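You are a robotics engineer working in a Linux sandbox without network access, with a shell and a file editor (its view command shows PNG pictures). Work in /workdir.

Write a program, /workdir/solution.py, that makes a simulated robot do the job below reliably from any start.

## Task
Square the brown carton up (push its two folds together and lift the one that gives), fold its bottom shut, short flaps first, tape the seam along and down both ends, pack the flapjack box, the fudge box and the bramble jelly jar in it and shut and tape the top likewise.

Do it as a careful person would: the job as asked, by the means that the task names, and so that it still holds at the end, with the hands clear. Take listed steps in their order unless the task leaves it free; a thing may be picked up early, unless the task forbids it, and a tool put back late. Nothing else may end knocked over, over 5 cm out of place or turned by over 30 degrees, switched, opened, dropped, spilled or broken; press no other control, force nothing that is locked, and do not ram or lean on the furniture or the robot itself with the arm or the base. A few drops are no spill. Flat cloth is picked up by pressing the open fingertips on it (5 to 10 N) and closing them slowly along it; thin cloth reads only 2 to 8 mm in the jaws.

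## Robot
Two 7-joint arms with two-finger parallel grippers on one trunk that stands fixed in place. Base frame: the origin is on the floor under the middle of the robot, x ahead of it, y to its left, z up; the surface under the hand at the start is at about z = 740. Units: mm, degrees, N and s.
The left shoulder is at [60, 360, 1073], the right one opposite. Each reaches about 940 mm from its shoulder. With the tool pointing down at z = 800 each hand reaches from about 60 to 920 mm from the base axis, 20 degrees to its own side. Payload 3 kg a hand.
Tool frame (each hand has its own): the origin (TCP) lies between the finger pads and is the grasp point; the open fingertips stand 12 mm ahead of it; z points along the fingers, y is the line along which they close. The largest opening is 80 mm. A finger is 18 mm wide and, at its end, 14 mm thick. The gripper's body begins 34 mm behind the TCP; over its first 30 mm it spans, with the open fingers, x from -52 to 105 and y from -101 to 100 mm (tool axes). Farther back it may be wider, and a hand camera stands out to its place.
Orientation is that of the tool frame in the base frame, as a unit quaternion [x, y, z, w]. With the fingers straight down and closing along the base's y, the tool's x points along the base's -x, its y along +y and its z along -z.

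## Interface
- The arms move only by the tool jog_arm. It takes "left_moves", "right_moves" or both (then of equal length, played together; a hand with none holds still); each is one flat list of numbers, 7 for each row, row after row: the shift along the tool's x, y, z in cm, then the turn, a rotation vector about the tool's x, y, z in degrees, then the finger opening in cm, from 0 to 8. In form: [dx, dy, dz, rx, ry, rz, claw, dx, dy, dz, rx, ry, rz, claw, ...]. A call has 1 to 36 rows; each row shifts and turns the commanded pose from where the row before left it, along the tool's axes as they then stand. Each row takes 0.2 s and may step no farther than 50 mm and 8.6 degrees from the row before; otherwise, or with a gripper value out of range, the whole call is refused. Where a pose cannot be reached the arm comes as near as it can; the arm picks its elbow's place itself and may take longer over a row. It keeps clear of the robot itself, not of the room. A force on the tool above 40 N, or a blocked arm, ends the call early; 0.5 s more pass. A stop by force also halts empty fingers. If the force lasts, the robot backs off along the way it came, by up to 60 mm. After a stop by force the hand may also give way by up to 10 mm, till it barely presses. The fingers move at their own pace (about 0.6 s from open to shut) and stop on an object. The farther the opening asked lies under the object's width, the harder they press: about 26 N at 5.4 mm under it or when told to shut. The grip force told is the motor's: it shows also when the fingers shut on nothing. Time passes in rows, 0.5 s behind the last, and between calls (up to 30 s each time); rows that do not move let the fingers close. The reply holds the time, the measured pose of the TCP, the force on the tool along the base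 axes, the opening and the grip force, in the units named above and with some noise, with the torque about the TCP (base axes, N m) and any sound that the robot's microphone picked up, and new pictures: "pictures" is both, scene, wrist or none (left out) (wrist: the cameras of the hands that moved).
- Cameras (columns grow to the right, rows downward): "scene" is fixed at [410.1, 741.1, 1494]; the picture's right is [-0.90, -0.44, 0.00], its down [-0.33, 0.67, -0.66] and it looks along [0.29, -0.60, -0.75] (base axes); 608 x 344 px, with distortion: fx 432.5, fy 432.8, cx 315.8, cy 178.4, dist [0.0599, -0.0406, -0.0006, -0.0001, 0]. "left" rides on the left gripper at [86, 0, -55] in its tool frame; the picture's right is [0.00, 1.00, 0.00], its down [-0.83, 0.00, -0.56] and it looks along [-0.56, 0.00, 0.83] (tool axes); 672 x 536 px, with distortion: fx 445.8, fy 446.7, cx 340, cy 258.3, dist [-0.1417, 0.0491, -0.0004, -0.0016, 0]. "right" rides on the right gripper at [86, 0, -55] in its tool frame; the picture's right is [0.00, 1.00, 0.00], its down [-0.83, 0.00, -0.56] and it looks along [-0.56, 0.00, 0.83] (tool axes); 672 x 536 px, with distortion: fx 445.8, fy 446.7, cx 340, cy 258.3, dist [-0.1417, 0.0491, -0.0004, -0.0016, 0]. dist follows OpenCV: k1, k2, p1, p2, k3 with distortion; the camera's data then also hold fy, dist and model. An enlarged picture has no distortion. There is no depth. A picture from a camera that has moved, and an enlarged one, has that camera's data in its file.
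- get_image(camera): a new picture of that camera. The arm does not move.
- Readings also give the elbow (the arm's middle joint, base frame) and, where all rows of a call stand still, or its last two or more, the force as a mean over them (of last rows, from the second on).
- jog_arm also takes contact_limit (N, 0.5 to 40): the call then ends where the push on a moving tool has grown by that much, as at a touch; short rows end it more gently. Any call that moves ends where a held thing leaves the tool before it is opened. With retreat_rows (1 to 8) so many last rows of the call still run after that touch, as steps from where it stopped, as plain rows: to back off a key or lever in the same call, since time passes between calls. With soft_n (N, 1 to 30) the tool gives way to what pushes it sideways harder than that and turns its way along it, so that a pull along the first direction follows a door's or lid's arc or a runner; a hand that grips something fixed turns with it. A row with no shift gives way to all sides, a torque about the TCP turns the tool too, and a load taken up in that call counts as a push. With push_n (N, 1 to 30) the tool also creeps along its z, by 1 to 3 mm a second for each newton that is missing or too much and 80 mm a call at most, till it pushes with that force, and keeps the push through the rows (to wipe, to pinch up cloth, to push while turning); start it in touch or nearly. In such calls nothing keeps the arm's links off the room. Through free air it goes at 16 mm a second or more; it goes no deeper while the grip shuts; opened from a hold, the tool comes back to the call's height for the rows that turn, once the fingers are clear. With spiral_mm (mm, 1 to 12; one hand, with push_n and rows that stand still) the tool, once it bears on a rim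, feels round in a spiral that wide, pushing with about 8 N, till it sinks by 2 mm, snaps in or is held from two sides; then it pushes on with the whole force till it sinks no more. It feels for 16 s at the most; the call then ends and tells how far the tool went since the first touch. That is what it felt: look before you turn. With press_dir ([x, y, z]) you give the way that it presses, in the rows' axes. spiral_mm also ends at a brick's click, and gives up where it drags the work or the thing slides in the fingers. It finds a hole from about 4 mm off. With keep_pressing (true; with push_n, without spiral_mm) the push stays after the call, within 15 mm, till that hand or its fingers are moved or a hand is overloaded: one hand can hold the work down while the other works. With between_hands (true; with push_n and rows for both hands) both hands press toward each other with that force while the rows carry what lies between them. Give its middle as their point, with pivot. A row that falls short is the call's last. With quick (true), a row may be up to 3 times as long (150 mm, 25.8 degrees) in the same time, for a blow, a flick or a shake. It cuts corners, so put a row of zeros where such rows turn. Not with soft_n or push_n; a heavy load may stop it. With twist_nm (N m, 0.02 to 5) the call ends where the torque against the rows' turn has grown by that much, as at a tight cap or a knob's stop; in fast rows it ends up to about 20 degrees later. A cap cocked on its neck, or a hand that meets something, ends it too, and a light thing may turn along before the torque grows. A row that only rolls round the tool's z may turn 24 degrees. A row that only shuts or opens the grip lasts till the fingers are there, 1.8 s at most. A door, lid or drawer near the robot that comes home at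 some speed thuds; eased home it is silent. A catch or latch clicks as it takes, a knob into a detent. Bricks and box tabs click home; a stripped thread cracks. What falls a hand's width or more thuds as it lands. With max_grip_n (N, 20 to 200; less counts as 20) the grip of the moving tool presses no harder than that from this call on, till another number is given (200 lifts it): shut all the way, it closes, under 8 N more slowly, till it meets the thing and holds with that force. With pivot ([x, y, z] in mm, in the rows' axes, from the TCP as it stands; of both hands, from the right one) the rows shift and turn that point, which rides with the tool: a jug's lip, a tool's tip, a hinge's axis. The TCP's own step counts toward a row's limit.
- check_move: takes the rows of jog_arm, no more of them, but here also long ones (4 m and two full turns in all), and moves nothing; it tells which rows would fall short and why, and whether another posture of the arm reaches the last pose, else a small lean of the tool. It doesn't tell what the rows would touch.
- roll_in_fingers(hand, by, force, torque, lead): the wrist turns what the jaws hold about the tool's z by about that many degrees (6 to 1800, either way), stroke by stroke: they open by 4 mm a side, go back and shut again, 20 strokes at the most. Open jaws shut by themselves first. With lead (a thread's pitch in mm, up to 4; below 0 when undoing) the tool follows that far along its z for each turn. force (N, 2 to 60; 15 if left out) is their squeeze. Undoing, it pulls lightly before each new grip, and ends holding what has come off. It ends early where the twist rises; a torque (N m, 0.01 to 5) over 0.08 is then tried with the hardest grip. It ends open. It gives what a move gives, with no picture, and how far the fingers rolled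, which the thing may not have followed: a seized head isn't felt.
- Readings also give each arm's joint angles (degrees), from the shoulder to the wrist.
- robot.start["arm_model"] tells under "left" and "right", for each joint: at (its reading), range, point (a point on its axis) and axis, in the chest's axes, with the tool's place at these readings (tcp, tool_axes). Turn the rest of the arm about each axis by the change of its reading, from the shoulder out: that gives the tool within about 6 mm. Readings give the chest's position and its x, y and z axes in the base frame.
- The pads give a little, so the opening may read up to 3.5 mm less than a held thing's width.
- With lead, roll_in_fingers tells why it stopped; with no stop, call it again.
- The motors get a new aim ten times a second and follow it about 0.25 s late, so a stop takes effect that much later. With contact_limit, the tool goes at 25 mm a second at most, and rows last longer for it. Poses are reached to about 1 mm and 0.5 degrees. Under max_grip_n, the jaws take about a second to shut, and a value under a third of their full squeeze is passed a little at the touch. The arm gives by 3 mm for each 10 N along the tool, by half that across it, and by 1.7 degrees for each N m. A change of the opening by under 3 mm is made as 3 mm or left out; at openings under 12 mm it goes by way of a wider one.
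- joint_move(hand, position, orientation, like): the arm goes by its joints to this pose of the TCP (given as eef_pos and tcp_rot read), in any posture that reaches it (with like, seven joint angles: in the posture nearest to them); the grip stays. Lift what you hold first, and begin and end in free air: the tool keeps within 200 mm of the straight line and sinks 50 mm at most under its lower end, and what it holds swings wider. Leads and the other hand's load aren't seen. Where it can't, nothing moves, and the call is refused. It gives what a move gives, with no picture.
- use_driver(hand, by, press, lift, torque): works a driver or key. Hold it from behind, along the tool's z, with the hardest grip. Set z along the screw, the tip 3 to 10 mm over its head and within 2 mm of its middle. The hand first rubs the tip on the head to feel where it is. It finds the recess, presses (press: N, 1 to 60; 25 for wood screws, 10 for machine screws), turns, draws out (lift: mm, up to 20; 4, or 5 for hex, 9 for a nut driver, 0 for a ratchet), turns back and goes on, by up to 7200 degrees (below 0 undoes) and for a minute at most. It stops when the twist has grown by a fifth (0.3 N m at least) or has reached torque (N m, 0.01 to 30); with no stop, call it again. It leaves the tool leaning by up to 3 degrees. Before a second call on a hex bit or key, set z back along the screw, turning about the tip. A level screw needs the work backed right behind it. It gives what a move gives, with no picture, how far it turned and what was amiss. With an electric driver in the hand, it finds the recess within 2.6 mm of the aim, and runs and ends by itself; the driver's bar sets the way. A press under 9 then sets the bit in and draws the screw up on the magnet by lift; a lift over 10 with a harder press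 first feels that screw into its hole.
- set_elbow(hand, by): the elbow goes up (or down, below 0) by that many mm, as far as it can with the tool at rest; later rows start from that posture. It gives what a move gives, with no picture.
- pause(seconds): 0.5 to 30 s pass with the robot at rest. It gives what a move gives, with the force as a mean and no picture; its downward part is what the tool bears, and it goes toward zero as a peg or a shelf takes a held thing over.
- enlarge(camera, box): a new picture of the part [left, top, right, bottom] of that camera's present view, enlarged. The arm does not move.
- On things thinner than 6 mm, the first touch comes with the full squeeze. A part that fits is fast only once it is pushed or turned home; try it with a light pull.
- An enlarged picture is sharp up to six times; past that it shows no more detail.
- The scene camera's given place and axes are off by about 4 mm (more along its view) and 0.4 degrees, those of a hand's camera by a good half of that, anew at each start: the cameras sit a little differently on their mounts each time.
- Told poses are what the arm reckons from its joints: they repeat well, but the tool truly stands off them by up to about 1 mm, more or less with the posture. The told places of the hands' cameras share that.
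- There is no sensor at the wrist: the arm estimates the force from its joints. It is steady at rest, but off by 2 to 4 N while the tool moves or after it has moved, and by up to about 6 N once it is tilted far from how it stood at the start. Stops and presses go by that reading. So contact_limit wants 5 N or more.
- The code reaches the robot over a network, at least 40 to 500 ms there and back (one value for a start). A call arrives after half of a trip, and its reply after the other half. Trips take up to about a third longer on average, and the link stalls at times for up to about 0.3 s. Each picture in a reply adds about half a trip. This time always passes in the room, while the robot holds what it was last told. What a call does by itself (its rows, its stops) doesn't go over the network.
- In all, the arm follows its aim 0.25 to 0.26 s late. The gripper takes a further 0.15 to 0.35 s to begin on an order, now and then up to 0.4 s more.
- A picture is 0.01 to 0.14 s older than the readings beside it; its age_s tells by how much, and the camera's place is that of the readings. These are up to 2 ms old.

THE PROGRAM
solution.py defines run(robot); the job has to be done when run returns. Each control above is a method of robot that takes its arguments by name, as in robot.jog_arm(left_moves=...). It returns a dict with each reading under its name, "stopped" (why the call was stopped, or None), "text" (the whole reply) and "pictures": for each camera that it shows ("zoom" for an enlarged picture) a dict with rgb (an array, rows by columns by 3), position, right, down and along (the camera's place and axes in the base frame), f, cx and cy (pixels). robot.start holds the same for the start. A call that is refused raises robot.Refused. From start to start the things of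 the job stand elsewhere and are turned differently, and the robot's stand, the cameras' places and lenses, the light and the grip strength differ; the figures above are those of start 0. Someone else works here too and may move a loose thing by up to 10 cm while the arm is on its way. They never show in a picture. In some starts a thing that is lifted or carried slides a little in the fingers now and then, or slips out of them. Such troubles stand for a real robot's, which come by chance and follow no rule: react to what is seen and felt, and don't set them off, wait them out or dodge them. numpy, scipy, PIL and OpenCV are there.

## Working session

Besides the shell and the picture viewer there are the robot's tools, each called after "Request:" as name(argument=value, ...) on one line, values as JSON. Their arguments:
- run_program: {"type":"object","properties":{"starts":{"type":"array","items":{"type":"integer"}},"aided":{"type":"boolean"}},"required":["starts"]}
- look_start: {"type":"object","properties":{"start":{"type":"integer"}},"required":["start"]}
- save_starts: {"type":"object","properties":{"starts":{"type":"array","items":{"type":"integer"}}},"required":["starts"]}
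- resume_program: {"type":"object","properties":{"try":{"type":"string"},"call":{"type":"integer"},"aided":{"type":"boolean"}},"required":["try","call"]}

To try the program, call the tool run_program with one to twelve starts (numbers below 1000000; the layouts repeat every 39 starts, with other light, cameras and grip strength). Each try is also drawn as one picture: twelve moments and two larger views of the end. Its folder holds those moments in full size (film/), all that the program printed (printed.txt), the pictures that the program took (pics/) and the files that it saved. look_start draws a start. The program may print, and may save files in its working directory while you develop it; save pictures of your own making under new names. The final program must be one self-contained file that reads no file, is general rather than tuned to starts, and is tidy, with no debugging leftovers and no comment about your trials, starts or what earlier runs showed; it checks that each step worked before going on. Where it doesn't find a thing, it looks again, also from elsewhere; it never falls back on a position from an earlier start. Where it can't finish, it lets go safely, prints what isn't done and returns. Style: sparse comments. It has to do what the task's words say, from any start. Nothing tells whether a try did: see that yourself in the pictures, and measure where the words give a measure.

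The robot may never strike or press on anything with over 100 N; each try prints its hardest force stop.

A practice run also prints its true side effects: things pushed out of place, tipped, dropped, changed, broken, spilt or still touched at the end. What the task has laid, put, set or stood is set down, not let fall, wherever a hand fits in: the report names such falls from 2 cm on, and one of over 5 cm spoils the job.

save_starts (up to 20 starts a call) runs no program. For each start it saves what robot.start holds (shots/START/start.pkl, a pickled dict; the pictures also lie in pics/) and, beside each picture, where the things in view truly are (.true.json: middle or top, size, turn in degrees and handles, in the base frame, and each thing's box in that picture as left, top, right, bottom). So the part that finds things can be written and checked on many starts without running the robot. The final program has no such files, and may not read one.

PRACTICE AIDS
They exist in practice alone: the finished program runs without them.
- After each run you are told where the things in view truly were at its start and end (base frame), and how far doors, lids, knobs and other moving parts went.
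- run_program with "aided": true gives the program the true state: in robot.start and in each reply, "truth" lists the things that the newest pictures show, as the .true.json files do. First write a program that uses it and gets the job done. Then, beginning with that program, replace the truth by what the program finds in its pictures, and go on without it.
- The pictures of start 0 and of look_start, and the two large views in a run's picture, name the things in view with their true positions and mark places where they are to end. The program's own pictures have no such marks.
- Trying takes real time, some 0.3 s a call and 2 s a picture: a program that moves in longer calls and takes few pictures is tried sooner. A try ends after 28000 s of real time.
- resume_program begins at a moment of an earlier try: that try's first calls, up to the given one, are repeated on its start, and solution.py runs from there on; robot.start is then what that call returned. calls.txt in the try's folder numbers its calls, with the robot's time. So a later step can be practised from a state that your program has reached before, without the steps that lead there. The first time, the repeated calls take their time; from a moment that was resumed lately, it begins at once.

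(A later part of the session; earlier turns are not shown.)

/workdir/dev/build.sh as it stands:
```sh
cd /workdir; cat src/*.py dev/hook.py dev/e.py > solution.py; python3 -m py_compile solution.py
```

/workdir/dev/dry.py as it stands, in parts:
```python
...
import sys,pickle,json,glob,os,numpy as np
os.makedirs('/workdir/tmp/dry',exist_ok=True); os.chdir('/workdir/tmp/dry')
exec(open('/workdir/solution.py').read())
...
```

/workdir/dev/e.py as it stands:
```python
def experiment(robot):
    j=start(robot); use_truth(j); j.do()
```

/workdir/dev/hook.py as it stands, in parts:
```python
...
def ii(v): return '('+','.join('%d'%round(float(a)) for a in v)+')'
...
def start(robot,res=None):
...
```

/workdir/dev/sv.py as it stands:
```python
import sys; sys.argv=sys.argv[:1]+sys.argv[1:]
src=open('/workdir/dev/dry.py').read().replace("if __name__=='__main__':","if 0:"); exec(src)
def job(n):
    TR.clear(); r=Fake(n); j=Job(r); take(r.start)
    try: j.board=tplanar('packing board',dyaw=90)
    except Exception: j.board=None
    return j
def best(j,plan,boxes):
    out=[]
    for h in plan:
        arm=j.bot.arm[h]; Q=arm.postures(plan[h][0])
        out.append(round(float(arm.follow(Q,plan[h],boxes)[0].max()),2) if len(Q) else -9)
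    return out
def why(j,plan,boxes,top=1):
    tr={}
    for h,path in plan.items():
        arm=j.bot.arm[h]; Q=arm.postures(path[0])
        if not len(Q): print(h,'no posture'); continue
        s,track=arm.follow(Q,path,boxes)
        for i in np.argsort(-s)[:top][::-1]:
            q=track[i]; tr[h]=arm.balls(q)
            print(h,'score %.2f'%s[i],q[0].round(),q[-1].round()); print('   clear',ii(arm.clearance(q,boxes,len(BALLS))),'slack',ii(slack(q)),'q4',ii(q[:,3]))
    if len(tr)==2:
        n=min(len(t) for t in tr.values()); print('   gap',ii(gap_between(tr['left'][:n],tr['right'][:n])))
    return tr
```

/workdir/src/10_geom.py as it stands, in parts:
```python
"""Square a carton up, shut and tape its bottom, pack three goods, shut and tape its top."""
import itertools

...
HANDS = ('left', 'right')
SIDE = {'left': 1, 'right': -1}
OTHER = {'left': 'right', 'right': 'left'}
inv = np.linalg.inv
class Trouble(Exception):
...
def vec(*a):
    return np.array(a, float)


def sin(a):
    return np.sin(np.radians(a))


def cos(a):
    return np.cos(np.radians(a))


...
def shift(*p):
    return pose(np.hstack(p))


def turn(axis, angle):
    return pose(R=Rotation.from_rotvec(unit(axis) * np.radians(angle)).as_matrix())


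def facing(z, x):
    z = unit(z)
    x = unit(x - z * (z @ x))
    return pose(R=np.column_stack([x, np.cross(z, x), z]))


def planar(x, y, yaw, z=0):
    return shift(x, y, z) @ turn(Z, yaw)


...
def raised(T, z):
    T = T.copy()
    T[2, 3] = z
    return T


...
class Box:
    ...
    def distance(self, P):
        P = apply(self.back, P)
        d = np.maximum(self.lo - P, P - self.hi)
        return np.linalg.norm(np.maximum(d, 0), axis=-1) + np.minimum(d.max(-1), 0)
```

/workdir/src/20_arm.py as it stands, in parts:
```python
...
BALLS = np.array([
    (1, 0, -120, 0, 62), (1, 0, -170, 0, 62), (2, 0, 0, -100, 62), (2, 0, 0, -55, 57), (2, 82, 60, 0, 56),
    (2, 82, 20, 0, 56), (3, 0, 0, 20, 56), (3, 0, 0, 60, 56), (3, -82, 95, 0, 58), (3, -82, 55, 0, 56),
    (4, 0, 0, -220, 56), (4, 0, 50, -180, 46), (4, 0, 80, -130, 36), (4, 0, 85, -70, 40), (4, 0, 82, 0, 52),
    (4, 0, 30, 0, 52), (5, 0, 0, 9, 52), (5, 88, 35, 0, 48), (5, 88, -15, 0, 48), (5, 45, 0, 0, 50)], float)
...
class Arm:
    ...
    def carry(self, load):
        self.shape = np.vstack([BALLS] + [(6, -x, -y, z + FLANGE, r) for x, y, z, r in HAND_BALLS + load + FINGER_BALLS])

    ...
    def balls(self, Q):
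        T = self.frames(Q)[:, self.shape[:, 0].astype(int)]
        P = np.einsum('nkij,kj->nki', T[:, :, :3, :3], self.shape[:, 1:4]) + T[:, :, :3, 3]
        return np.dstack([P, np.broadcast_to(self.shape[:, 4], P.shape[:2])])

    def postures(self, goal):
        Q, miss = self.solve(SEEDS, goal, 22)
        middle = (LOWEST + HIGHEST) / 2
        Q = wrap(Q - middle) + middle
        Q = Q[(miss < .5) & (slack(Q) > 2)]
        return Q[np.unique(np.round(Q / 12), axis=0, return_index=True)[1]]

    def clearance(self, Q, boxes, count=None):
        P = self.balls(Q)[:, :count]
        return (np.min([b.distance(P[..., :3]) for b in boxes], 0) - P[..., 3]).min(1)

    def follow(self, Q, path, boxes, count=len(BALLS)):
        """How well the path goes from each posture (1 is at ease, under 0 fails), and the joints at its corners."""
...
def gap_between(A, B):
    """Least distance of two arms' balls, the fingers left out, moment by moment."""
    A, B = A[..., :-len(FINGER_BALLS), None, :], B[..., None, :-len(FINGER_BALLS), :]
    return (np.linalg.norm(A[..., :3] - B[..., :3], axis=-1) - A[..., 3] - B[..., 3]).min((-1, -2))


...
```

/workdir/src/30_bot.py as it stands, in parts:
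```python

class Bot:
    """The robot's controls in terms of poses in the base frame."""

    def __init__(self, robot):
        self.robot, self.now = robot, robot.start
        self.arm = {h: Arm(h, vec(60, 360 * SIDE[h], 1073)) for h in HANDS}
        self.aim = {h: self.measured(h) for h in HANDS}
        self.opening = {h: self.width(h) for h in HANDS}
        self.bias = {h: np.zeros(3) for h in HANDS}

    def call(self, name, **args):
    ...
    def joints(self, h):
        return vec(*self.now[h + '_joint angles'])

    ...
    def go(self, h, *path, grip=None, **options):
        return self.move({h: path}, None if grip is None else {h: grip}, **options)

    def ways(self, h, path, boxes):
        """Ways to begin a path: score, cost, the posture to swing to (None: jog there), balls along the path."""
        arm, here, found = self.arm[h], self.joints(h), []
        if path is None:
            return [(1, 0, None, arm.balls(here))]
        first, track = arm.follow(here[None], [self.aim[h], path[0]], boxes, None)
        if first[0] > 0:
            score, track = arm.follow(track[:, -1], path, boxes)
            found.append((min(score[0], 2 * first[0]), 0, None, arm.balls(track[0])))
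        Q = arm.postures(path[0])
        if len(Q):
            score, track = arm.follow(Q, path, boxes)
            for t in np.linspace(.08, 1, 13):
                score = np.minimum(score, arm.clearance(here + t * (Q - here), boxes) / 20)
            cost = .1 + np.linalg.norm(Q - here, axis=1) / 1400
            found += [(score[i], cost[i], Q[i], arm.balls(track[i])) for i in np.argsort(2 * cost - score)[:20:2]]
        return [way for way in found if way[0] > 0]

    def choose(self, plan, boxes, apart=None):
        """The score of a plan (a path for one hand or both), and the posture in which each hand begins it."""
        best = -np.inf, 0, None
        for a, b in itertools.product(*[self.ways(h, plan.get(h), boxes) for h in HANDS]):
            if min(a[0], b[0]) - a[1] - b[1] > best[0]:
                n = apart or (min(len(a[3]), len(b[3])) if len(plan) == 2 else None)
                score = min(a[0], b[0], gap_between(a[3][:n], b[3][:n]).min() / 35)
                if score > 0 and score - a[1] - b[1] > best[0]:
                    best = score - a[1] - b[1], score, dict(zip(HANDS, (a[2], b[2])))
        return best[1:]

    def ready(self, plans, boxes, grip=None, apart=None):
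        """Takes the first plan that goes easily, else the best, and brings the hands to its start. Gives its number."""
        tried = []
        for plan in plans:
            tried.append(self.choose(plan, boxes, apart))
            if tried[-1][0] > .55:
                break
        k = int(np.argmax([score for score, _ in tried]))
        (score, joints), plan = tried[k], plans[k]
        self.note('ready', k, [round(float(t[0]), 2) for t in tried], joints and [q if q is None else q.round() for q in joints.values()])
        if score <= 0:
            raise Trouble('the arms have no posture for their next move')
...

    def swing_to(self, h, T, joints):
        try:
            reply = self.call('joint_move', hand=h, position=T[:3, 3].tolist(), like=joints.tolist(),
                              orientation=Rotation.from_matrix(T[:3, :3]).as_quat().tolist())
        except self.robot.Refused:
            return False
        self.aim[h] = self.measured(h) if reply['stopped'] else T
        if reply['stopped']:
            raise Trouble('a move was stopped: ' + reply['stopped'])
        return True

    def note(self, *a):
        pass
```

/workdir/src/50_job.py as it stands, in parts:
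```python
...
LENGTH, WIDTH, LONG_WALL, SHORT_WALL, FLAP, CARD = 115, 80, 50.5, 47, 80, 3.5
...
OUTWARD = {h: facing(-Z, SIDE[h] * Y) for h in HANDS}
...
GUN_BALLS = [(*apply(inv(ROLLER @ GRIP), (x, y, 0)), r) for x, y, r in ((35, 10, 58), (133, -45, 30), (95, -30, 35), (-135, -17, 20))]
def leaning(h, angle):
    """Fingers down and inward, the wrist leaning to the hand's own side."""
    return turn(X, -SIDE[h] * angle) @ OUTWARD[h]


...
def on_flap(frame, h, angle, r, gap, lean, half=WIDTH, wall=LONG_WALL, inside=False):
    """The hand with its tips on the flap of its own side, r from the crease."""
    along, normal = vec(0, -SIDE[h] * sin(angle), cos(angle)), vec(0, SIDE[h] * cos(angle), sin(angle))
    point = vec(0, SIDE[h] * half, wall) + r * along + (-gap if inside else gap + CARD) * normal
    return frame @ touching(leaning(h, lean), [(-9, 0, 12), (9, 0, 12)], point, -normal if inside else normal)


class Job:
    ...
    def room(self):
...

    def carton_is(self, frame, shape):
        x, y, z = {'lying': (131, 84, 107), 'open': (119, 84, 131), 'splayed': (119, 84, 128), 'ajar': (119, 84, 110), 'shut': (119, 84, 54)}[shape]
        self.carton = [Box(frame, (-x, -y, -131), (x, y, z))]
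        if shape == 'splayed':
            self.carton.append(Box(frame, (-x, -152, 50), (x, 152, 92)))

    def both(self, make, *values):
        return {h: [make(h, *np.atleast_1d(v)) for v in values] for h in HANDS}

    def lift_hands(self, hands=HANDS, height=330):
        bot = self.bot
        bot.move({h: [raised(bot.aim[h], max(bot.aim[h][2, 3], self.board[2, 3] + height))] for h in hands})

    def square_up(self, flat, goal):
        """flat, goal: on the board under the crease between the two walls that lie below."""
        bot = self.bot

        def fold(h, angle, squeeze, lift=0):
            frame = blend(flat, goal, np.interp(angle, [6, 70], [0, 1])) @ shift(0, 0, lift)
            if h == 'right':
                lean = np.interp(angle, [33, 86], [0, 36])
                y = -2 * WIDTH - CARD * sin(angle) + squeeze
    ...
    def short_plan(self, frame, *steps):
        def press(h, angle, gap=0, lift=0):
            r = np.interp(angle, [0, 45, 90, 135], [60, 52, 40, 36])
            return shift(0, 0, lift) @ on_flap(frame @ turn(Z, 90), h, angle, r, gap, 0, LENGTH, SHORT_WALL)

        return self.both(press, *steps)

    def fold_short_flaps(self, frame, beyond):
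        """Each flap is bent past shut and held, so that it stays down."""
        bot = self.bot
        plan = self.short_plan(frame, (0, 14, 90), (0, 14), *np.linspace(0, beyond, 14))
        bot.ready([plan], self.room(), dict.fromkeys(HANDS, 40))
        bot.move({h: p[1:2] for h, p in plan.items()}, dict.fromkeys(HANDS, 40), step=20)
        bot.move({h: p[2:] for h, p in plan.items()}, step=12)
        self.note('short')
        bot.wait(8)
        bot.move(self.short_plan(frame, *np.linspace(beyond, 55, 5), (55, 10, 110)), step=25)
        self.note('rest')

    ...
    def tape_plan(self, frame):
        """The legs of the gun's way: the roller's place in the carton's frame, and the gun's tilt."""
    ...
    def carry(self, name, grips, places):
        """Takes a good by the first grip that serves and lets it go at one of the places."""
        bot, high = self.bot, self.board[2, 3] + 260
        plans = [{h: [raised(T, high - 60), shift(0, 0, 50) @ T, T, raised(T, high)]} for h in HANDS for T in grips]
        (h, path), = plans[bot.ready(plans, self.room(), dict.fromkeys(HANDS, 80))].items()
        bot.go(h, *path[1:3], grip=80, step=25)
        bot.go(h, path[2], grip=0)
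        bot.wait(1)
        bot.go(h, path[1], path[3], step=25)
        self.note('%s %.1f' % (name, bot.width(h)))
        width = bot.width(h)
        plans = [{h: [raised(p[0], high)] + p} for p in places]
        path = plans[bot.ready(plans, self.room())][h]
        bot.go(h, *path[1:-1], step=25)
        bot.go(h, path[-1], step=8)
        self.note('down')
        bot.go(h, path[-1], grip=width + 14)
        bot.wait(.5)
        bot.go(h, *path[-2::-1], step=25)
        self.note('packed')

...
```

```bash
cd /workdir && cat > tmp/s5.py <<'EOF'
exec(open('/workdir/dev/sv.py').read())
j=job(30); B=j.board
st=B@planar(-30,20,-18)
for z in (54,130):
    F=st@shift(0,0,z); j.carton_is(F,'shut'); j.bot.arm['right'].carry(GUN_BALLS)
    p=sum(j.tape_plan(F).values(),[])
    tr=why(j,{'right':p},j.room())
    P=tr['right'][:,:len(BALLS)]; D=np.array([b.distance(P[...,:3])-P[...,3] for b in j.room()]); print(np.unravel_index(D.argmin(),D.shape))
    j.bot.arm['right'].carry([])
    j.carton_is(F,'splayed')
    plan=j.short_plan(F,(0, 14, 90), (0, 14), *np.linspace(0, 160, 6))
    tr=why(j,plan,j.room())
    A,Bb=tr['left'][:,:-3,None],tr['right'][:,None,:-3]
    G=np.linalg.norm(A[...,:3]-Bb[...,:3],axis=-1)-A[...,3]-Bb[...,3]; print(np.unravel_index(G.argmin(),G.shape))
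    # all pairs
    res=[]
    T={}
    for h in HANDS:
        arm=j.bot.arm[h]; Q=arm.postures(plan[h][0]); s,t=arm.follow(Q,plan[h],j.room()); T[h]=[(a,b,arm.balls(b)) for a,b in zip(s,t) if a>.3]
    for a in T['left']:
        for b in T['right']:
            res.append((gap_between(a[2],b[2]).min(),a[0],b[0],a[1][0].round(),b[1][0].round()))
    for r in sorted(res,key=lambda r:-r[0])[:4]: print(r)
EOF
python3 tmp/s5.py | cut -c1-250
```

```text
right score 0.21 [ 10.  45.   5.  75. 121.  66.  68.] [ 21.  -4.  24. 146. 146.  73.  -8.]
   clear (6,14,12,11,9,7,7,9,21,52,49,46,20,22,31,36,45,40,50) slack (43,25,30,32,40,40,39,36,35,27,25,23,23,25,26,27,27,24,18) q4 (75,51,60,65,71,80,88,106,122,139,144,146,145,145,142,143,142,144,146)
(np.int64(0), np.int64(0), np.int64(7))
left score 1.00 [-70.  23. 106. 133. -27.  56.  35.] [-20.  34.  50. 127. -43.  38.  44.]
   clear (172,133,135,127,102,75,60,45) slack (41,36,39,45,49,50,49,47) q4 (133,138,135,129,125,124,125,127)
right score 1.00 [  14.   49.   26.   56.  -20.   78. -126.] [  13.   52.   24.   78.  -23.   54. -119.]
   clear (64,60,57,54,54,56,58,45) slack (50,46,49,53,53,51,49,47) q4 (56,63,68,77,82,82,81,78)
   gap (57,59,40,-16,-45,-45,-38,-21)
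(np.int64(5), np.int64(18), np.int64(14))
(np.float64(-32.58488631449261), np.float64(1.0), np.float64(0.785895477270796), array([-33., -14.,  65., 134.,  16.,  53.,   4.]), array([   7.,   53.,   41.,   55.,  -32.,   81., -122.]))
(np.float64(-32.58488687133217), np.float64(1.0), np.float64(0.785895477270796), array([-70.,  23., 106., 133., -27.,  56.,  35.]), array([   7.,   53.,   41.,   55.,  -32.,   81., -122.]))
(np.float64(-32.58488703624127), np.float64(0.9806719430449504), np.float64(0.785895477270796), array([-35., -16.,  67., 134.,  18.,  54.,   2.]), array([   7.,   53.,   41.,   55.,  -32.,   81., -122.]))
(np.float64(-32.58488714780755), np.float64(1.0), np.float64(0.785895477270796), array([-28., -12.,  60., 134.,  13.,  53.,   6.]), array([   7.,   53.,   41.,   55.,  -32.,   81., -122.]))
right score 0.74 [ 18.  40.  -7.  73. 125.  66.  77.] [ 35. -13.  11. 143. 144.  63.  -1.]
   clear (24,27,28,27,27,27,27,28,50,71,70,49,39,45,22,42,50,55,45) slack (39,25,29,26,33,35,35,33,33,26,24,22,21,23,23,23,24,21,20) q4 (73,60,68,70,74,82,89,107,122,139,144,147,148,147,146,146,145,146,143)
(np.int64(9), np.int64(14), np.int64(4))
left score 1.00 [-69.  34. 112. 126. -33.  72.  41.] [-36.  33.  70. 127. -42.  49.  43.]
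   clear (191,136,135,127,102,75,60,45) slack (48,41,43,49,51,51,49,47) q4 (126,133,131,125,123,123,125,127)
right score 1.00 [  18.   53.   27.   38.  -21.   92. -128.] [  11.   47.   28.   78.  -23.   61. -120.]
   clear (76,59,57,49,47,48,49,45) slack (32,49,52,57,58,57,55,52) q4 (38,58,63,73,79,81,80,78)
   gap (51,59,40,-16,-45,-46,-38,-21)
(np.int64(5), np.int64(18), np.int64(14))
(np.float64(-36.174813940532005), np.float64(0.6003352603468983), np.float64(0.8232077474039968), array([103., -26., -63., 127., -25.,  68.,  35.]), array([  14.,   55.,   39.,   37.,  -31.,   94., -126.]))
(np.float64(-36.17484452653499), np.float64(0.9206492438776986), np.float64(0.8232077474039968), array([-27., -20.,  56., 127.,  18.,  66.,   1.]), array([  14.,   55.,   39.,   37.,  -31.,   94., -126.]))
(np.float64(-36.17491745138899), np.float64(0.9761228081082313), np.float64(0.8232077474039968), array([-26., -20.,  55., 127.,  18.,  65.,   2.]), array([  14.,   55.,   39.,   37.,  -31.,   94., -126.]))
(np.float64(-36.17503489187003), np.float64(1.0), np.float64(0.8232077474039968), array([-76.,  27., 116., 127., -26.,  68.,  36.]), array([  14.,   55.,   39.,   37.,  -31.,   94., -126.]))
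```

```bash
cd /workdir && python3 - <<'EOF'
s=open('src/50_job.py').read()
s=s.replace('''            r = np.interp(angle, [0, 45, 90, 135], [60, 52, 40, 36])
            return shift(0, 0, lift) @ on_flap(frame @ turn(Z, 90), h, angle, r, gap, 0, LENGTH, SHORT_WALL)''','''            r, lean = np.interp(angle, [0, 45, 90, 150], [60, 50, 38, 33]), np.interp(angle, [10, 60, 115, 160], [0, 11, 11, 7])
            return shift(0, 0, lift) @ on_flap(frame @ turn(Z, 90), h, angle, r, gap, lean, LENGTH, SHORT_WALL)''')
s=s.replace("(0, 14, 90), (0, 14), *np.linspace(0, beyond, 14))","(0, 14, 50), (0, 14), *np.linspace(0, beyond, 14))")
open('src/50_job.py','w').write(s)
EOF
sh dev/build.sh; time python3 dev/dry.py 30 | cut -c1-150 | sed 's/ l e(0.*//'
```

```text
    station -30 10 -18 0.32
    station -30 40 -18 0.40
    ready 0 [0.91] [None, array([ 53.,  25., -36., 114.,  20.,  47., -85.])]
4 10s lift
5 16s swung
6 17s open
7 20s alone
8 22s over
9 25s over
11 44s rest
    ready 0 [1.0] [None, array([ 37.,   4., -25., 132., 105.,  71., -23.])]
15 54s squeezed
16 61s turned
17 62s down
    ready 0 [1.0] [array([ -5.,  10.,  24., 102.,  15.,  69., -94.]), array([ 38.,   7.,  -6., 108.,  15.,  52., -47.])]
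24 80s spread
    ready 0 [0.69] [None, array([  14.,   58.,   41.,   40.,  -34.,   90., -123.])]
28 92s short
30 103s rest
    ready 0 [1.0] [None, array([ 27.,   3.,   3., 112.,  -6.,  71., -40.])]
34 115s long
36 121s rest
    ready 0 [1.0] [None, array([ 35.,  14., -30., 113.,   7.,  71.,  -4.])]
41 131s gun 0.0 0.0
    ready 0 [1.0] [array([-14., -12.,  44., 136.,   6.,  29.,   9.]), None]
44 136s held
    ready 0 [0.57] [None, array([ 14.,  41.,   2.,  71., 121.,  61.,  75.])]
47 143s press
48 145s rise
49 151s over
53 169s along
54 170s in
55 172s down
56 176s cut
58 179s taped
    ready 0 [1.0] [None, array([ 35.,  10., -30., 108.,   5.,  79.,  -2.])]
64 189s gun back
    ready 0 [0.87] [None, array([ 34.,  -9.,  -8., 148., 135.,  52., -39.])]
68 198s squeezed
69 204s turned
70 205s down
    ready 0 [0.65] [None, array([ 45.,  -8., -22., 144., 130.,  50., -36.])]
75 216s squeezed
76 222s turned
77 223s down
    ready 0 [1.0] [array([-19.,  16.,  40., 109.,   9.,  58., -93.]), array([ 31.,  11.,   2., 114.,  16.,  42., -50.])]
84 241s spread
    ready 0 [1.0] [array([ -83.,   50.,   80.,  126.,  -59.,   41., -183.]), None]
89 251s flapjack box 0.0
    ready 0 [0.0, 0.0] None
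Traceback (most recent call last):
  File "<string>", line 757, in run
  File "<string>", line 784, in experiment
  File "<string>", line 694, in do
  File "<string>", line 640, in pack
  File "<string>", line 622, in carry
  File "<string>", line 314, in ready
Trouble: the arms have no posture for their next move

end call 89 real 20 s

real	0m20.557s
user	0m20.638s
sys	0m0.083s
```

```bash
cd /workdir && python3 - <<'EOF'
s=open('src/50_job.py').read()
a=s.index("    def lift_hands("); b=s.index("    def square_up")
s=s[:a]+'''    def rest(self, h):
        """Takes a hand out of the other's way."""
        self.bot.ready([{h: [shift(400, SIDE[h] * y, self.board[2, 3] + 300) @ turn(Z, a) @ facing(-Z, -X)]}
                        for y in (330, 250) for a in (0, -SIDE[h] * 60)], self.room())

'''+s[b:]
s=s.replace('''        (h, path), = plans[bot.ready(plans, self.room(), dict.fromkeys(HANDS, 80))].items()
''','''        (h, path), = plans[bot.ready(plans, self.room(), dict.fromkeys(HANDS, 80))].items()
        self.rest(OTHER[h])
''')
open('src/50_job.py','w').write(s)
EOF
sh dev/build.sh; time python3 dev/dry.py 30 | cut -c1-150 | sed 's/ l e(0.*//' | tail -52
```

```text
    ready 0 [1.0] [None, array([ 37.,   4., -25., 132., 105.,  71., -23.])]
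15 54s squeezed
16 61s turned
17 62s down
    ready 0 [1.0] [array([ -5.,  10.,  24., 102.,  15.,  69., -94.]), array([ 38.,   7.,  -6., 108.,  15.,  52., -47.])]
24 80s spread
    ready 0 [0.69] [None, array([  14.,   58.,   41.,   40.,  -34.,   90., -123.])]
28 92s short
30 103s rest
    ready 0 [1.0] [None, array([ 27.,   3.,   3., 112.,  -6.,  71., -40.])]
34 115s long
36 121s rest
    ready 0 [1.0] [None, array([ 35.,  14., -30., 113.,   7.,  71.,  -4.])]
41 131s gun 0.0 0.0
    ready 0 [1.0] [array([-14., -12.,  44., 136.,   6.,  29.,   9.]), None]
44 136s held
    ready 0 [0.57] [None, array([ 14.,  41.,   2.,  71., 121.,  61.,  75.])]
47 143s press
48 145s rise
49 151s over
53 169s along
54 170s in
55 172s down
56 176s cut
58 179s taped
    ready 0 [1.0] [None, array([ 35.,  10., -30., 108.,   5.,  79.,  -2.])]
64 189s gun back
    ready 0 [0.87] [None, array([ 34.,  -9.,  -8., 148., 135.,  52., -39.])]
68 198s squeezed
69 204s turned
70 205s down
    ready 0 [0.65] [None, array([ 45.,  -8., -22., 144., 130.,  50., -36.])]
75 216s squeezed
76 222s turned
77 223s down
    ready 0 [1.0] [array([-19.,  16.,  40., 109.,   9.,  58., -93.]), array([ 31.,  11.,   2., 114.,  16.,  42., -50.])]
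84 241s spread
    ready 0 [1.0] [array([ -83.,   50.,   80.,  126.,  -59.,   41., -183.]), None]
    ready 2 [0.0, 0.0, 1.0] [None, None]
90 253s flapjack box 0.0
    ready 0 [0.0, 0.0] None
Traceback (most recent call last):
  File "<string>", line 759, in run
  File "<string>", line 786, in experiment
  File "<string>", line 696, in do
  File "<string>", line 642, in pack
  File "<string>", line 624, in carry
  File "<string>", line 314, in ready
Trouble: the arms have no posture for their next move

end call 90 real 21 s

real	0m21.325s
user	0m21.242s
sys	0m0.163s
```

```bash
cd /workdir && cat > tmp/s6.py <<'EOF'
exec(open('/workdir/dev/sv.py').read())
j=job(30); B=j.board
frame=B@planar(-30,40,-18)@shift(0,0,54); j.carton_is(frame,'splayed')
height=40; level=-LONG_WALL
hold = shift(0, 0, height / 2 - 6) @ turn(Y, -20) @ facing(-Z, X)
for side in (1,-1):
    p=[frame @ shift(x, 5 * side, level + height / 2 + z) @ turn(Z, 90 * side) @ hold for x, z in ((0, 25), (-6, 2))]
    p=[raised(p[0],752+260)]+p
    print(inv(frame)@p[-1])
    tr=why(j,{'left':p},j.room())
    P=tr['left']; D=np.array([b.distance(P[...,:3])-P[...,3] for b in j.room()]); print(np.unravel_index(D[:,0].argmin(),D[:,0].shape), D[:,0].min())
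EOF
python3 tmp/s6.py | cut -c1-250; grep -n "flapjack\|fudge\|jelly" -A8 shots/30/pics/000_scene.true.json | head -70
```

```text
[[  0.    1.    0.   -6. ]
 [  0.9  -0.    0.3   5. ]
 [  0.3   0.   -0.9 -14.5]
 [  0.    0.    0.    1. ]]
left score -0.34 [-24.  42.  73. 100. -57.  85. -45.] [-15.  58.  56. 103. -73.  70. -34.]
   clear (162,13,-10) slack (57,43,41) q4 (100,103,103)
(np.int64(10), np.int64(36)) 65.81907786235774
[[  0.   -1.    0.   -6. ]
 [ -0.9  -0.   -0.3  -5. ]
 [  0.3   0.   -0.9 -14.5]
 [  0.    0.    0.    1. ]]
left score -0.34 [ 71.  23. -52. 108.  43.  64.  71.] [ 60.  44. -37. 109.  65.  50.  53.]
   clear (-3,-7,-10) slack (48,57,55) q4 (108,109,109)
(np.int64(9), np.int64(7)) -2.9322594195853355
1:{"time_s": 0.0, "things": [{"name": "brown carton", "centre": [632.0, 126.0, 754.0], "size": [230.0, 101.0, 4.0], "yaw": -90.0, "tilt": 0, "foot_top_z": [752.0, 755.0], "box": [315, 216, 364, 237]}, {"name": "flapjack box", "centre": [642.0, 387.0, 772.0], "size": [115.0, 50.0, 40.0], "yaw": 146.0, "tilt": 0, "foot_top_z": [752.0, 792.0], "box": [276, 250, 332, 323]}, {"name": "brown carton inside", "top": [587.0, 126.0, 835.0], "size": [218.0, 148.0], "yaw": -90.0}, {"name": "fudge box", "centre": [484.0, 296.0, 770.0], "size": [85.0, 48.0, 36.0], "yaw": 45.0, "tilt": 0, "foot_top_z": [752.0, 788.0], "box": [375, 255, 414, 299]}, {"name": "bramble jelly jar", "centre": [773.0, 326.0, 783.0], "size": [52.0, 52.0, 63.0], "yaw": 125.0, "tilt": 0, "foot_top_z": [752.0, 815.0], "box": [240, 210, 270, 247]}, {"name": "brown carton back wall", "centre": [632.0, -34.0, 763.0], "moves": "turns", "axis": [-1.0, 0.0, 0.0], "pivot": [632.0, -149.0, 761.0], "now": 178.0, "shut_open": [90.0, 0.0], "box": [345, 85, 423, 173]}, {"name": "brown carton back bottom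 flap", "centre": [541.0, -34.0, 763.0], "handles": [[508.0, -71.0, 763.0]], "moves": "turns", "axis": [0.0, -1.0, 0.0], "pivot": [581.0, -34.0, 763.0], "now": 0.0, "shut_open": [90.0, 0.0], "box": [391, 99, 456, 184]}, {"name": "brown carton back top flap", "centre": [723.0, -34.0, 763.0], "handles": [[756.0, -34.0, 763.0]], "moves": "turns", "axis": [0.0, 1.0, 0.0], "pivot": [683.0, -34.0, 763.0], "now": 0.0, "shut_open": [90.0, 0.0], "box": [313, 77, 381, 155]}, {"name": "packing board", "centre": [632.0, 26.0, 746.0], "size": [800.0, 340.0, 12.0], "yaw": -90.0, "tilt": 0, "foot_top_z": [740.0, 752.0], "box": [218, 23, 493, 353]}, {"name": "brown carton front bottom flap", "centre": [541.0, 126.0, 754.0], "handles": [[508.0, 163.0, 754.0]], "moves": "turns", "axis": [0.0, 1.0, 0.0], "pivot": [581.0, 126.0, 754.0], "now": 0.0, "shut_open": [90.0, 0.0], "box": [364, 170, 433, 251]}, {"name": "brown carton left wall", "centre": [632.0, 161.0, 760.0], "moves": "turns", "axis": [-1.0, 0.0, 0.0], "pivot": [632.0, 81.0, 761.0], "now": 2.0, "shut_open": [90.0, 0.0], "box": [317, 156, 389, 235]}, {"name": "brown carton front top flap", "centre": [723.0, 126.0, 754.0], "handles": [[756.0, 126.0, 754.0]], "moves": "turns", "axis": [0.0, -1.0, 0.0], "pivot": [683.0, 126.0, 754.0], "now": 0.0, "shut_open": [90.0, 0.0], "box": [281, 144, 346, 216]}, {"name": "brown carton left bottom flap", "centre": [545.0, 161.0, 760.0], "handles": [[512.0, 135.0, 761.0]], "moves": "turns", "axis": [0.0, -1.0, 0.03], "pivot": [585.0, 161.0, 760.0], "now": 0.0, "shut_open": [90.0, 0.0], "box": [362, 173, 425, 249]}, {"name": "brown carton left top flap", "centre": [719.0, 161.0, 760.0], "handles": [[752.0, 161.0, 760.0]], "moves": "turns", "axis": [0.0, 1.0, -0.03], "pivot": [679.0, 161.0, 760.0],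 "now": 0.0, "shut_open": [90.0, 0.0], "box": [282, 146, 347, 216]}, {"name": "blue tape gun", "centre": [636.0, -277.0, 781.0], "size": [307.0, 125.0, 58.0], "yaw": 5.0, "tilt": 0, "foot_top_z": [752.0, 810.0], "handles": [[544.0, -302.0, 781.0]], "box": [363, 15, 484, 74]}, {"name": "apple", "centre": [398.0, 754.0, 827.0], "size": [75.0, 75.0, 66.0], "yaw": -160.0, "tilt": 25, "foot_top_z": [775.0, 879.0]}]}
```

```bash
cd /workdir && python3 - <<'EOF'
s=open('src/50_job.py').read()
a=s.index("    def carton_is("); b=s.index("    def both(")
s=s[:a]+'''    def carton_is(self, frame, shape):
        x, y, z = {'lying': (131, 84, 107), 'open': (119, 84, 131), 'splayed': (119, 152, 92), 'ajar': (119, 84, 110), 'shut': (119, 84, 54)}[shape]
        self.carton = [Box(frame, (-x, -84, -131), (x, 84, 54)), Box(frame, (-x, -y, 50), (x, y, z))]
        if shape == 'splayed':
            self.carton += [Box(frame, (end - 5, -80, 0), (end + 5, 80, 128)) for end in (-LENGTH, LENGTH)]

'''+s[b:]
open('src/50_job.py','w').write(s)
EOF
sh dev/build.sh; time python3 dev/dry.py 30 | cut -c1-150 | sed 's/ l e(0.*//' | tail -n +44
```

```text
76 222s turned
77 223s down
    ready 0 [1.0] [array([-19.,  16.,  40., 109.,   9.,  58., -93.]), array([ 31.,  11.,   2., 114.,  16.,  42., -50.])]
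84 241s spread
    ready 0 [1.0] [array([ -83.,   50.,   80.,  126.,  -59.,   41., -183.]), None]
    ready 2 [0.0, 0.0, 1.0] [None, None]
90 253s flapjack box 0.0
    ready 0 [0.86] [None, None]
93 260s down
96 264s packed
    ready 0 [1.0] [None, None]
    ready 2 [0.0, 0.0, 1.0] [None, None]
102 277s fudge box 0.0
    ready 0 [1.0] [None, None]
105 285s down
108 288s packed
    ready 0 [1.0] [None, None]
    ready 2 [0.0, 0.0, 1.0] [None, None]
114 299s bramble jelly jar 0.0
    ready 0 [1.0] [None, None]
117 305s down
120 309s packed
    ready 0 [0.66] [None, array([  11.,   56.,   36.,   54.,  -30.,   78., -122.])]
  ?? call 122 arm gap -63 bad 0 (18,14)
124 318s short
126 329s rest
    ready 0 [0.92] [None, array([ 38.,   7.,  -9., 118.,  -5.,  61., -40.])]
129 336s pinned
131 343s long
    ready 0 [1.0] [None, None]
135 353s long
137 359s rest
    ready 0 [1.0] [None, array([ 35.,  14., -30., 113.,   7.,  71.,  -4.])]
142 369s gun 0.0 0.0
    ready 0 [1.0] [array([-26.,  -2.,  56., 140., -10.,  17.,  21.]), None]
145 374s held
    ready 0 [0.4] [None, array([ 12.,  46.,   5.,  73., 122.,  64.,  68.])]
148 381s press
149 383s rise
150 389s over
154 407s along
155 408s in
156 410s down
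157 414s cut
159 417s taped
    ready 0 [1.0] [None, array([ 35.,  10., -30., 108.,   5.,  79.,  -2.])]
165 427s gun back
end call 165 real 23 s

real	0m23.893s
user	0m23.925s
sys	0m0.108s
```

```bash
cd /workdir && python3 - <<'EOF'
s=open('src/30_bot.py').read()
a=s.index("    def ways("); b=s.index("    def swing_to")
s=s[:a]+'''    def ways(self, h, path, boxes):
        arm, here, found = self.arm[h], self.joints(h), []

        def way(score, cost, swing, track):
            return Way(score, cost, swing, arm.balls(np.linspace(here, track[0], 10)), arm.balls(track))

        if path is None:
            return [way(1, 0, None, [here])]
        first, track = arm.follow(here[None], [self.aim[h], path[0]], boxes, None)
        if first[0] > 0:
            score, track = arm.follow(track[:, -1], path, boxes)
            found.append(way(min(score[0], 2 * first[0]), 0, None, track[0]))
        Q = arm.postures(path[0])
        if len(Q):
            score, track = arm.follow(Q, path, boxes)
            for t in np.linspace(.08, 1, 13):
                score = np.minimum(score, arm.clearance(here + t * (Q - here), boxes) / 20)
            cost = .1 + np.linalg.norm(Q - here, axis=1) / 1400
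            found += [way(score[i], cost[i], Q[i], track[i]) for i in np.argsort(2 * cost - score)[:20:2]]
        return [w for w in found if w.score > 0]

    def choose(self, plan, boxes, apart=None):
        """The score of a plan (a path for one hand or both), and the hands' ways to it in the order in which they go."""
        best = -np.inf, 0, None
        for a, b in itertools.product(*[self.ways(h, plan.get(h), boxes) for h in HANDS]):
            if min(a.score, b.score) - a.cost - b.cost > best[0]:
                n = apart or (min(len(a.along), len(b.along)) if len(plan) == 2 else None)
                coming = [min(gap_between(p.coming[1:], q.coming[0]).min(), gap_between(p.coming[-1], q.coming[1:]).min())
                          for p, q in ((a, b), (b, a))]
                score = min(a.score, b.score, gap_between(a.along[:n], b.along[:n]).min() / 35, max(coming) / 25)
                if score > 0 and score - a.cost - b.cost > best[0]:
                    best = score - a.cost - b.cost, score, list(zip(HANDS, (a, b)))[::1 if coming[0] >= coming[1] else -1]
        return best[1:]

    def ready(self, plans, boxes, grip=None, apart=None):
        """Takes the first plan that goes easily, else the best, and brings the hands to its start. Gives its number."""
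        tried = []
        for plan in plans:
            tried.append(self.choose(plan, boxes, apart))
            if tried[-1][0] > .55:
                break
        k = int(np.argmax([score for score, _ in tried]))
        (score, order), plan = tried[k], plans[k]
        self.note('ready', k, [round(float(t[0]), 2) for t in tried], order and [(h[0], w.swing if w.swing is None else w.swing.round()) for h, w in order if h in plan])
        if score <= 0:
            raise Trouble('the arms have no posture for their next move')
        for h, way in order:
            if h in plan:
                self.opening[h] = (grip or self.opening).get(h, self.opening[h])
                if way.swing is None:
                    self.go(h, plan[h][0])
                elif not self.swing_to(h, plan[h][0], way.swing):
                    raise Trouble('the %s arm found no way to its next move' % h)
        return k

'''+s[b:]
s=s.replace('''

class Bot:''','''

# How an arm gets to a path: by a jog, or by a swing to a posture; with its balls while coming and along the path.
Way = collections.namedtuple('Way', 'score cost swing coming along')


class Bot:''')
open('src/30_bot.py','w').write(s)
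s=open('src/10_geom.py').read()
s=s.replace("import itertools","import collections\nimport itertools")
open('src/10_geom.py','w').write(s)
s=open('dev/dry.py').read()
s=s.replace("os.makedirs('/workdir/tmp/dry',exist_ok=True); os.chdir('/workdir/tmp/dry')","_d='/workdir/tmp/dry%s'%(sys.argv[1] if len(sys.argv)>1 else ''); os.makedirs(_d,exist_ok=True); os.chdir(_d)")
open('dev/dry.py','w').write(s)
EOF
sh dev/build.sh; for n in 30 1; do (python3 dev/dry.py $n | cut -c1-150 | sed 's/ l e(0.*//' > tmp/dry$n.txt) & done; wait; for n in 30 1; do grep -v "^[0-9]" tmp/dry$n.txt | sed 's/array//g; s/\.,/,/g; s/ *, */,/g' | cut -c1-130; done
```

```text
    station -30 10 -18 0.32
    station -30 40 -18 0.40
Traceback (most recent call last):
  File "<string>",line 764,in run
  File "<string>",line 791,in experiment
  File "<string>",line 695,in do
  File "<string>",line 435,in square_up
  File "<string>",line 313,in ready
  File "<string>",line 299,in choose
  File "<string>",line 286,in ways
  File "<string>",line 279,in way
NameError: name 'Way' is not defined

end call 0 real 16 s

    station -30 10 -18 0.40
    station -30 10 -12 0.40
    station -30 40 -12 0.40
Traceback (most recent call last):
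  File "<string>",line 764,in run
  File "<string>",line 791,in experiment
  File "<string>",line 695,in do
  File "<string>",line 435,in square_up
  File "<string>",line 313,in ready
  File "<string>",line 299,in choose
  File "<string>",line 286,in ways
  File "<string>",line 279,in way
NameError: name 'Way' is not defined

end call 0 real 16 s
```

```bash
cd /workdir && python3 - <<'EOF'
s=open('src/30_bot.py').read()
s=s.replace('''
class Bot:''','''
# How an arm gets to a path: by a jog, or by a swing to a posture; with its balls while coming and along the path.
Way = collections.namedtuple('Way', 'score cost swing coming along')


class Bot:''',1)
open('src/30_bot.py','w').write(s)
EOF
cat > dev/drys.sh <<'EOF'
# dry runs, two at a time; prints the scores and what is amiss
cd /workdir; sh dev/build.sh
echo "$@" | tr ' ' '\n' | xargs -P2 -I{} sh -c 'python3 dev/dry.py {} > tmp/dry{}.txt 2>&1'
for n in "$@"; do echo "$n: $(grep station tmp/dry$n.txt | tail -1) | $(grep ' ready' tmp/dry$n.txt | sed 's/.*ready \([0-9]*\) \[\([^]]*\)\].*/\2/' | awk -F', ' '{m=0; for(i=1;i<=NF;i++) if($i>m) m=$i; printf "%d ", m*10}')"; grep '??\|Trouble\|Error' tmp/dry$n.txt; grep -B3 '^Trouble' tmp/dry$n.txt | head -2; done
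EOF
time sh dev/drys.sh 30 1 4 11 13 19
```

```text
30:     station -30 40 -18 0.40 | 9 10 10 0 8 10 10 5 10 8 6 10 10 10 8 10 10 10 10 10 10 6 0 0 
  ?? call 28 arm gap 2 bad 0 (17,13)
  ?? call 30 arm gap 9 bad 0 (17,13)
Trouble: the arms have no posture for their next move
  File "<string>", line 661, in close
  File "<string>", line 534, in fold_long_flaps
1:     station -30 40 -12 0.40 | 10 10 10 1 3 10 10 9 10 10 6 10 9 7 8 10 7 10 10 7 10 5 0 0 
  ?? call 28 arm gap 7 bad 0 (17,13)
Trouble: the arms have no posture for their next move
  File "<string>", line 661, in close
  File "<string>", line 534, in fold_long_flaps
4:     station -30 10 -12 0.40 | 5 6 10 0 0 
Trouble: the arms have no posture for their next move
  File "<string>", line 660, in close
  File "<string>", line 509, in fold_short_flaps
11:     station -30 40 -12 0.40 | 10 10 10 1 3 10 10 9 10 10 6 10 10 9 8 10 9 10 10 9 10 5 0 0 
  ?? call 28 arm gap 6 bad 0 (17,13)
Trouble: the arms have no posture for their next move
  File "<string>", line 661, in close
  File "<string>", line 534, in fold_long_flaps
13:   File "<string>", line 692, in choose_station | 
Trouble: there is no place on the board where both arms can work
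  File "<string>", line 795, in experiment
  File "<string>", line 696, in do
19:     station -58 10 -12 0.38 | 5 6 10 0 0 10 10 9 10 9 6 10 10 10 8 10 10 10 10 10 10 4 0 0 
  ?? call 28 arm gap 1 bad 0 (17,13)
  ?? call 30 arm gap 10 bad 0 (17,13)
Trouble: the arms have no posture for their next move
  File "<string>", line 661, in close
  File "<string>", line 534, in fold_long_flaps
real	1m16.365s
user	2m10.853s
sys	0m0.639s
```

```bash
cd /workdir && cat > tmp/s5.py <<'EOF'
exec(open('/workdir/dev/sv.py').read())
def worst(j,tr,h):
    P=tr[h][:,:len(BALLS)]; D=np.array([b.distance(P[...,:3])-P[...,3] for b in j.room()]); print('   box,waypoint,ball',ii(np.unravel_index(D.argmin(),D.shape)))
j=job(13); B=j.board
for st in (B@planar(-58,10,-18),B@planar(-58,-20,-18)):
  for z in (54,130):
    F=st@shift(0,0,z); j.bot.arm['right'].carry(GUN_BALLS)
    p=sum(j.tape_plan(F).values(),[])
    tr=why(j,{'right':p},j.room()); worst(j,tr,'right')
j=job(30); B=j.board
frame=B@planar(-30,40,-18)@shift(0,0,54); j.carton_is(frame,'splayed')
pins = [frame @ shift(0, 60, SHORT_WALL + CARD + 12 + z) @ OUTWARD['left'] for z in (110, 50, -2)]
def press(h, angle, gap=0, lift=0):
            lean = np.interp(angle, [-20, 0, 30, 60], [-8, 0, 28, 42])
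            if angle > 0:
                return shift(0, 0, lift) @ on_flap(frame, h, angle, 56, gap, lean)
            edge = vec(0, SIDE[h] * (WIDTH + gap - FLAP * sin(angle) + CARD * cos(angle)), LONG_WALL + FLAP * cos(angle) + lift)
            return frame @ shift(edge) @ leaning(h, lean) @ shift(9, 0, np.interp(angle, [-70, 0], [1, 9]))
plan = j.both(press, (-75, 12, 130), (-75, 12), *range(-75, 76, 15), 92)
tr=why(j,{'left':pins+[pins[-1]]*11,'right':plan['right']},j.room())
A,Bb=tr['left'][:,:-3,None],tr['right'][:,None,:-3]
G=np.linalg.norm(A[...,:3]-Bb[...,:3],axis=-1)-A[...,3]-Bb[...,3]; print(np.unravel_index(G.argmin(),G.shape))
EOF
python3 tmp/s5.py | cut -c1-250
```

```text
right score -0.68 [ 28.  51. -22.  68. 136.  72.  77.] [ 50.  -0.  -4. 141. 144.  71.  -9.]
   clear (37,9,12,26,29,34,37,49,48,22,22,21,-15,-15,-20,-9,1,-2,65) slack (28,11,23,24,28,28,28,27,29,25,23,22,20,21,21,22,22,20,20) q4 (68,27,49,55,63,74,82,102,118,135,139,142,142,141,139,139,138,140,141)
   box,waypoint,ball (9,14,4)
right score 0.26 [ 22.  46. -13.  65. 127.  65.  80.] [ 43.  -9.   4. 138. 143.  62.  -2.]
   clear (16,14,18,18,19,20,22,40,46,58,66,59,40,38,8,27,35,42,59) slack (37,19,24,22,29,33,33,31,32,26,25,23,22,23,23,24,23,21,21) q4 (65,47,58,60,66,75,83,101,117,134,139,142,144,143,142,142,140,142,138)
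   box,waypoint,ball (9,14,4)
right score -0.15 [ 21.  49. -15.  70. 130.  73.  75.] [ 43.  -4.  -1. 145. 142.  73.  -8.]
   clear (11,0,8,10,12,16,19,32,58,36,37,35,-1,-1,-4,4,15,13,69) slack (34,18,26,25,31,31,31,31,32,28,27,25,23,25,25,26,26,24,22) q4 (70,40,54,59,66,77,85,104,120,138,143,146,146,145,142,143,142,144,145)
   box,waypoint,ball (9,14,4)
right score 0.31 [ 24.  44. -19.  68. 130.  70.  81.] [ 47. -12.  -3. 142. 140.  63.  -1.]
   clear (14,9,15,16,17,19,24,46,46,68,79,65,46,49,14,36,44,51,66) slack (34,19,23,21,28,31,31,31,33,29,28,26,24,26,25,26,26,24,24) q4 (68,52,62,64,69,78,86,104,120,138,143,146,148,148,146,146,144,146,142)
   box,waypoint,ball (0,1,7)
left score 1.00 [-43.  56.  83. 107. -58.  75. -50.] [-39.  62.  72. 109. -67.  66. -47.]
   clear (197,146,97,97,97,97,97,97,97,97,97,97,97,97) slack (43,40,37,37,37,37,37,37,37,37,37,37,37,37) q4 (107,109,109,109,109,109,109,109,109,109,109,109,109,109)
right score 0.92 [ 38.   7.  -9. 118.  -5.  61. -40.] [   7.   34.   33.  114.   71.    9. -110.]
   clear (52,35,34,32,31,28,27,29,37,51,45,30,34,36) slack (56,51,53,55,57,60,62,62,55,53,48,45,43,42) q4 (118,123,121,119,117,114,112,112,119,121,120,117,116,114)
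   gap (111,110,98,92,84,70,58,46,49,52,48,48,37,28)
(np.int64(13), np.int64(25), np.int64(25))
```

```bash
cd /workdir && cat > tmp/s5.py <<'EOF'
exec(open('/workdir/dev/sv.py').read())
j=job(13); B=j.board
F=B@planar(-58,10,-18)@shift(0,0,54); j.bot.arm['right'].carry(GUN_BALLS)
p=sum(j.tape_plan(F).values(),[])
tr=why(j,{'right':p},j.room())
P=tr['right'][:,:len(BALLS)]; D=np.array([b.distance(P[...,:3])-P[...,3] for b in j.room()]); print(D.shape,D.min((1,2)).round())
k=np.unravel_index(D.argmin(),D.shape); print(k,P[k[1],k[2]]); print(P[14].round())
EOF
python3 tmp/s5.py | cut -c1-250; ls runs | tail -5; ls runs/039_start30 runs/039_start30/film | head -40
```

```text
right score -0.68 [ 28.  51. -22.  68. 136.  72.  77.] [ 50.  -0.  -4. 141. 144.  71.  -9.]
   clear (37,9,12,26,29,34,37,49,48,22,22,21,-15,-15,-20,-9,1,-2,65) slack (28,11,23,24,28,28,28,27,29,25,23,22,20,21,21,22,22,20,20) q4 (68,27,49,55,63,74,82,102,118,135,139,142,142,141,139,139,138,140,141)
(10, 19, 20) [  9. 146.  57. 524. 634. 296. 188.  12. 320. -20.]
(np.int64(9), np.int64(14), np.int64(4)) [ 144.8 -141.2 1307.7   56. ]
[[  92. -312. 1178.   62.]
 [ 105. -292. 1222.   62.]
 [ 117. -273. 1263.   62.]
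 [ 129. -255. 1302.   57.]
 [ 145. -141. 1308.   56.]
 [ 176. -167. 1310.   56.]
 [ 207. -192. 1312.   56.]
 [ 237. -217. 1315.   56.]
 [ 259. -104. 1237.   58.]
 [ 252. -109. 1276.   56.]
 [ 273.  -94. 1170.   56.]
 [ 329.  -92. 1140.   46.]
 [ 368.  -87. 1097.   36.]
 [ 384.  -79. 1040.   40.]
 [ 395.  -70.  971.   52.]
 [ 344.  -67.  961.   52.]
 [ 305.  -64.  954.   52.]
 [ 329.  -94.  867.   48.]
 [ 331.  -44.  871.   48.]
 [ 322.  -62.  912.   50.]]
035_start30
036_start30
037_start30
038_start30
039_start30
runs/039_start30:
calls.txt
film
film.png
log.txt
pics
printed.txt
solution.py
st

runs/039_start30/film:
00_214s.png
01_214s.png
02_226s.png
03_226s.png
04_239s.png
05_239s.png
06_252s.png
07_252s.png
08_268s.png
09_268s.png
10_278s.png
11_278s.png
```

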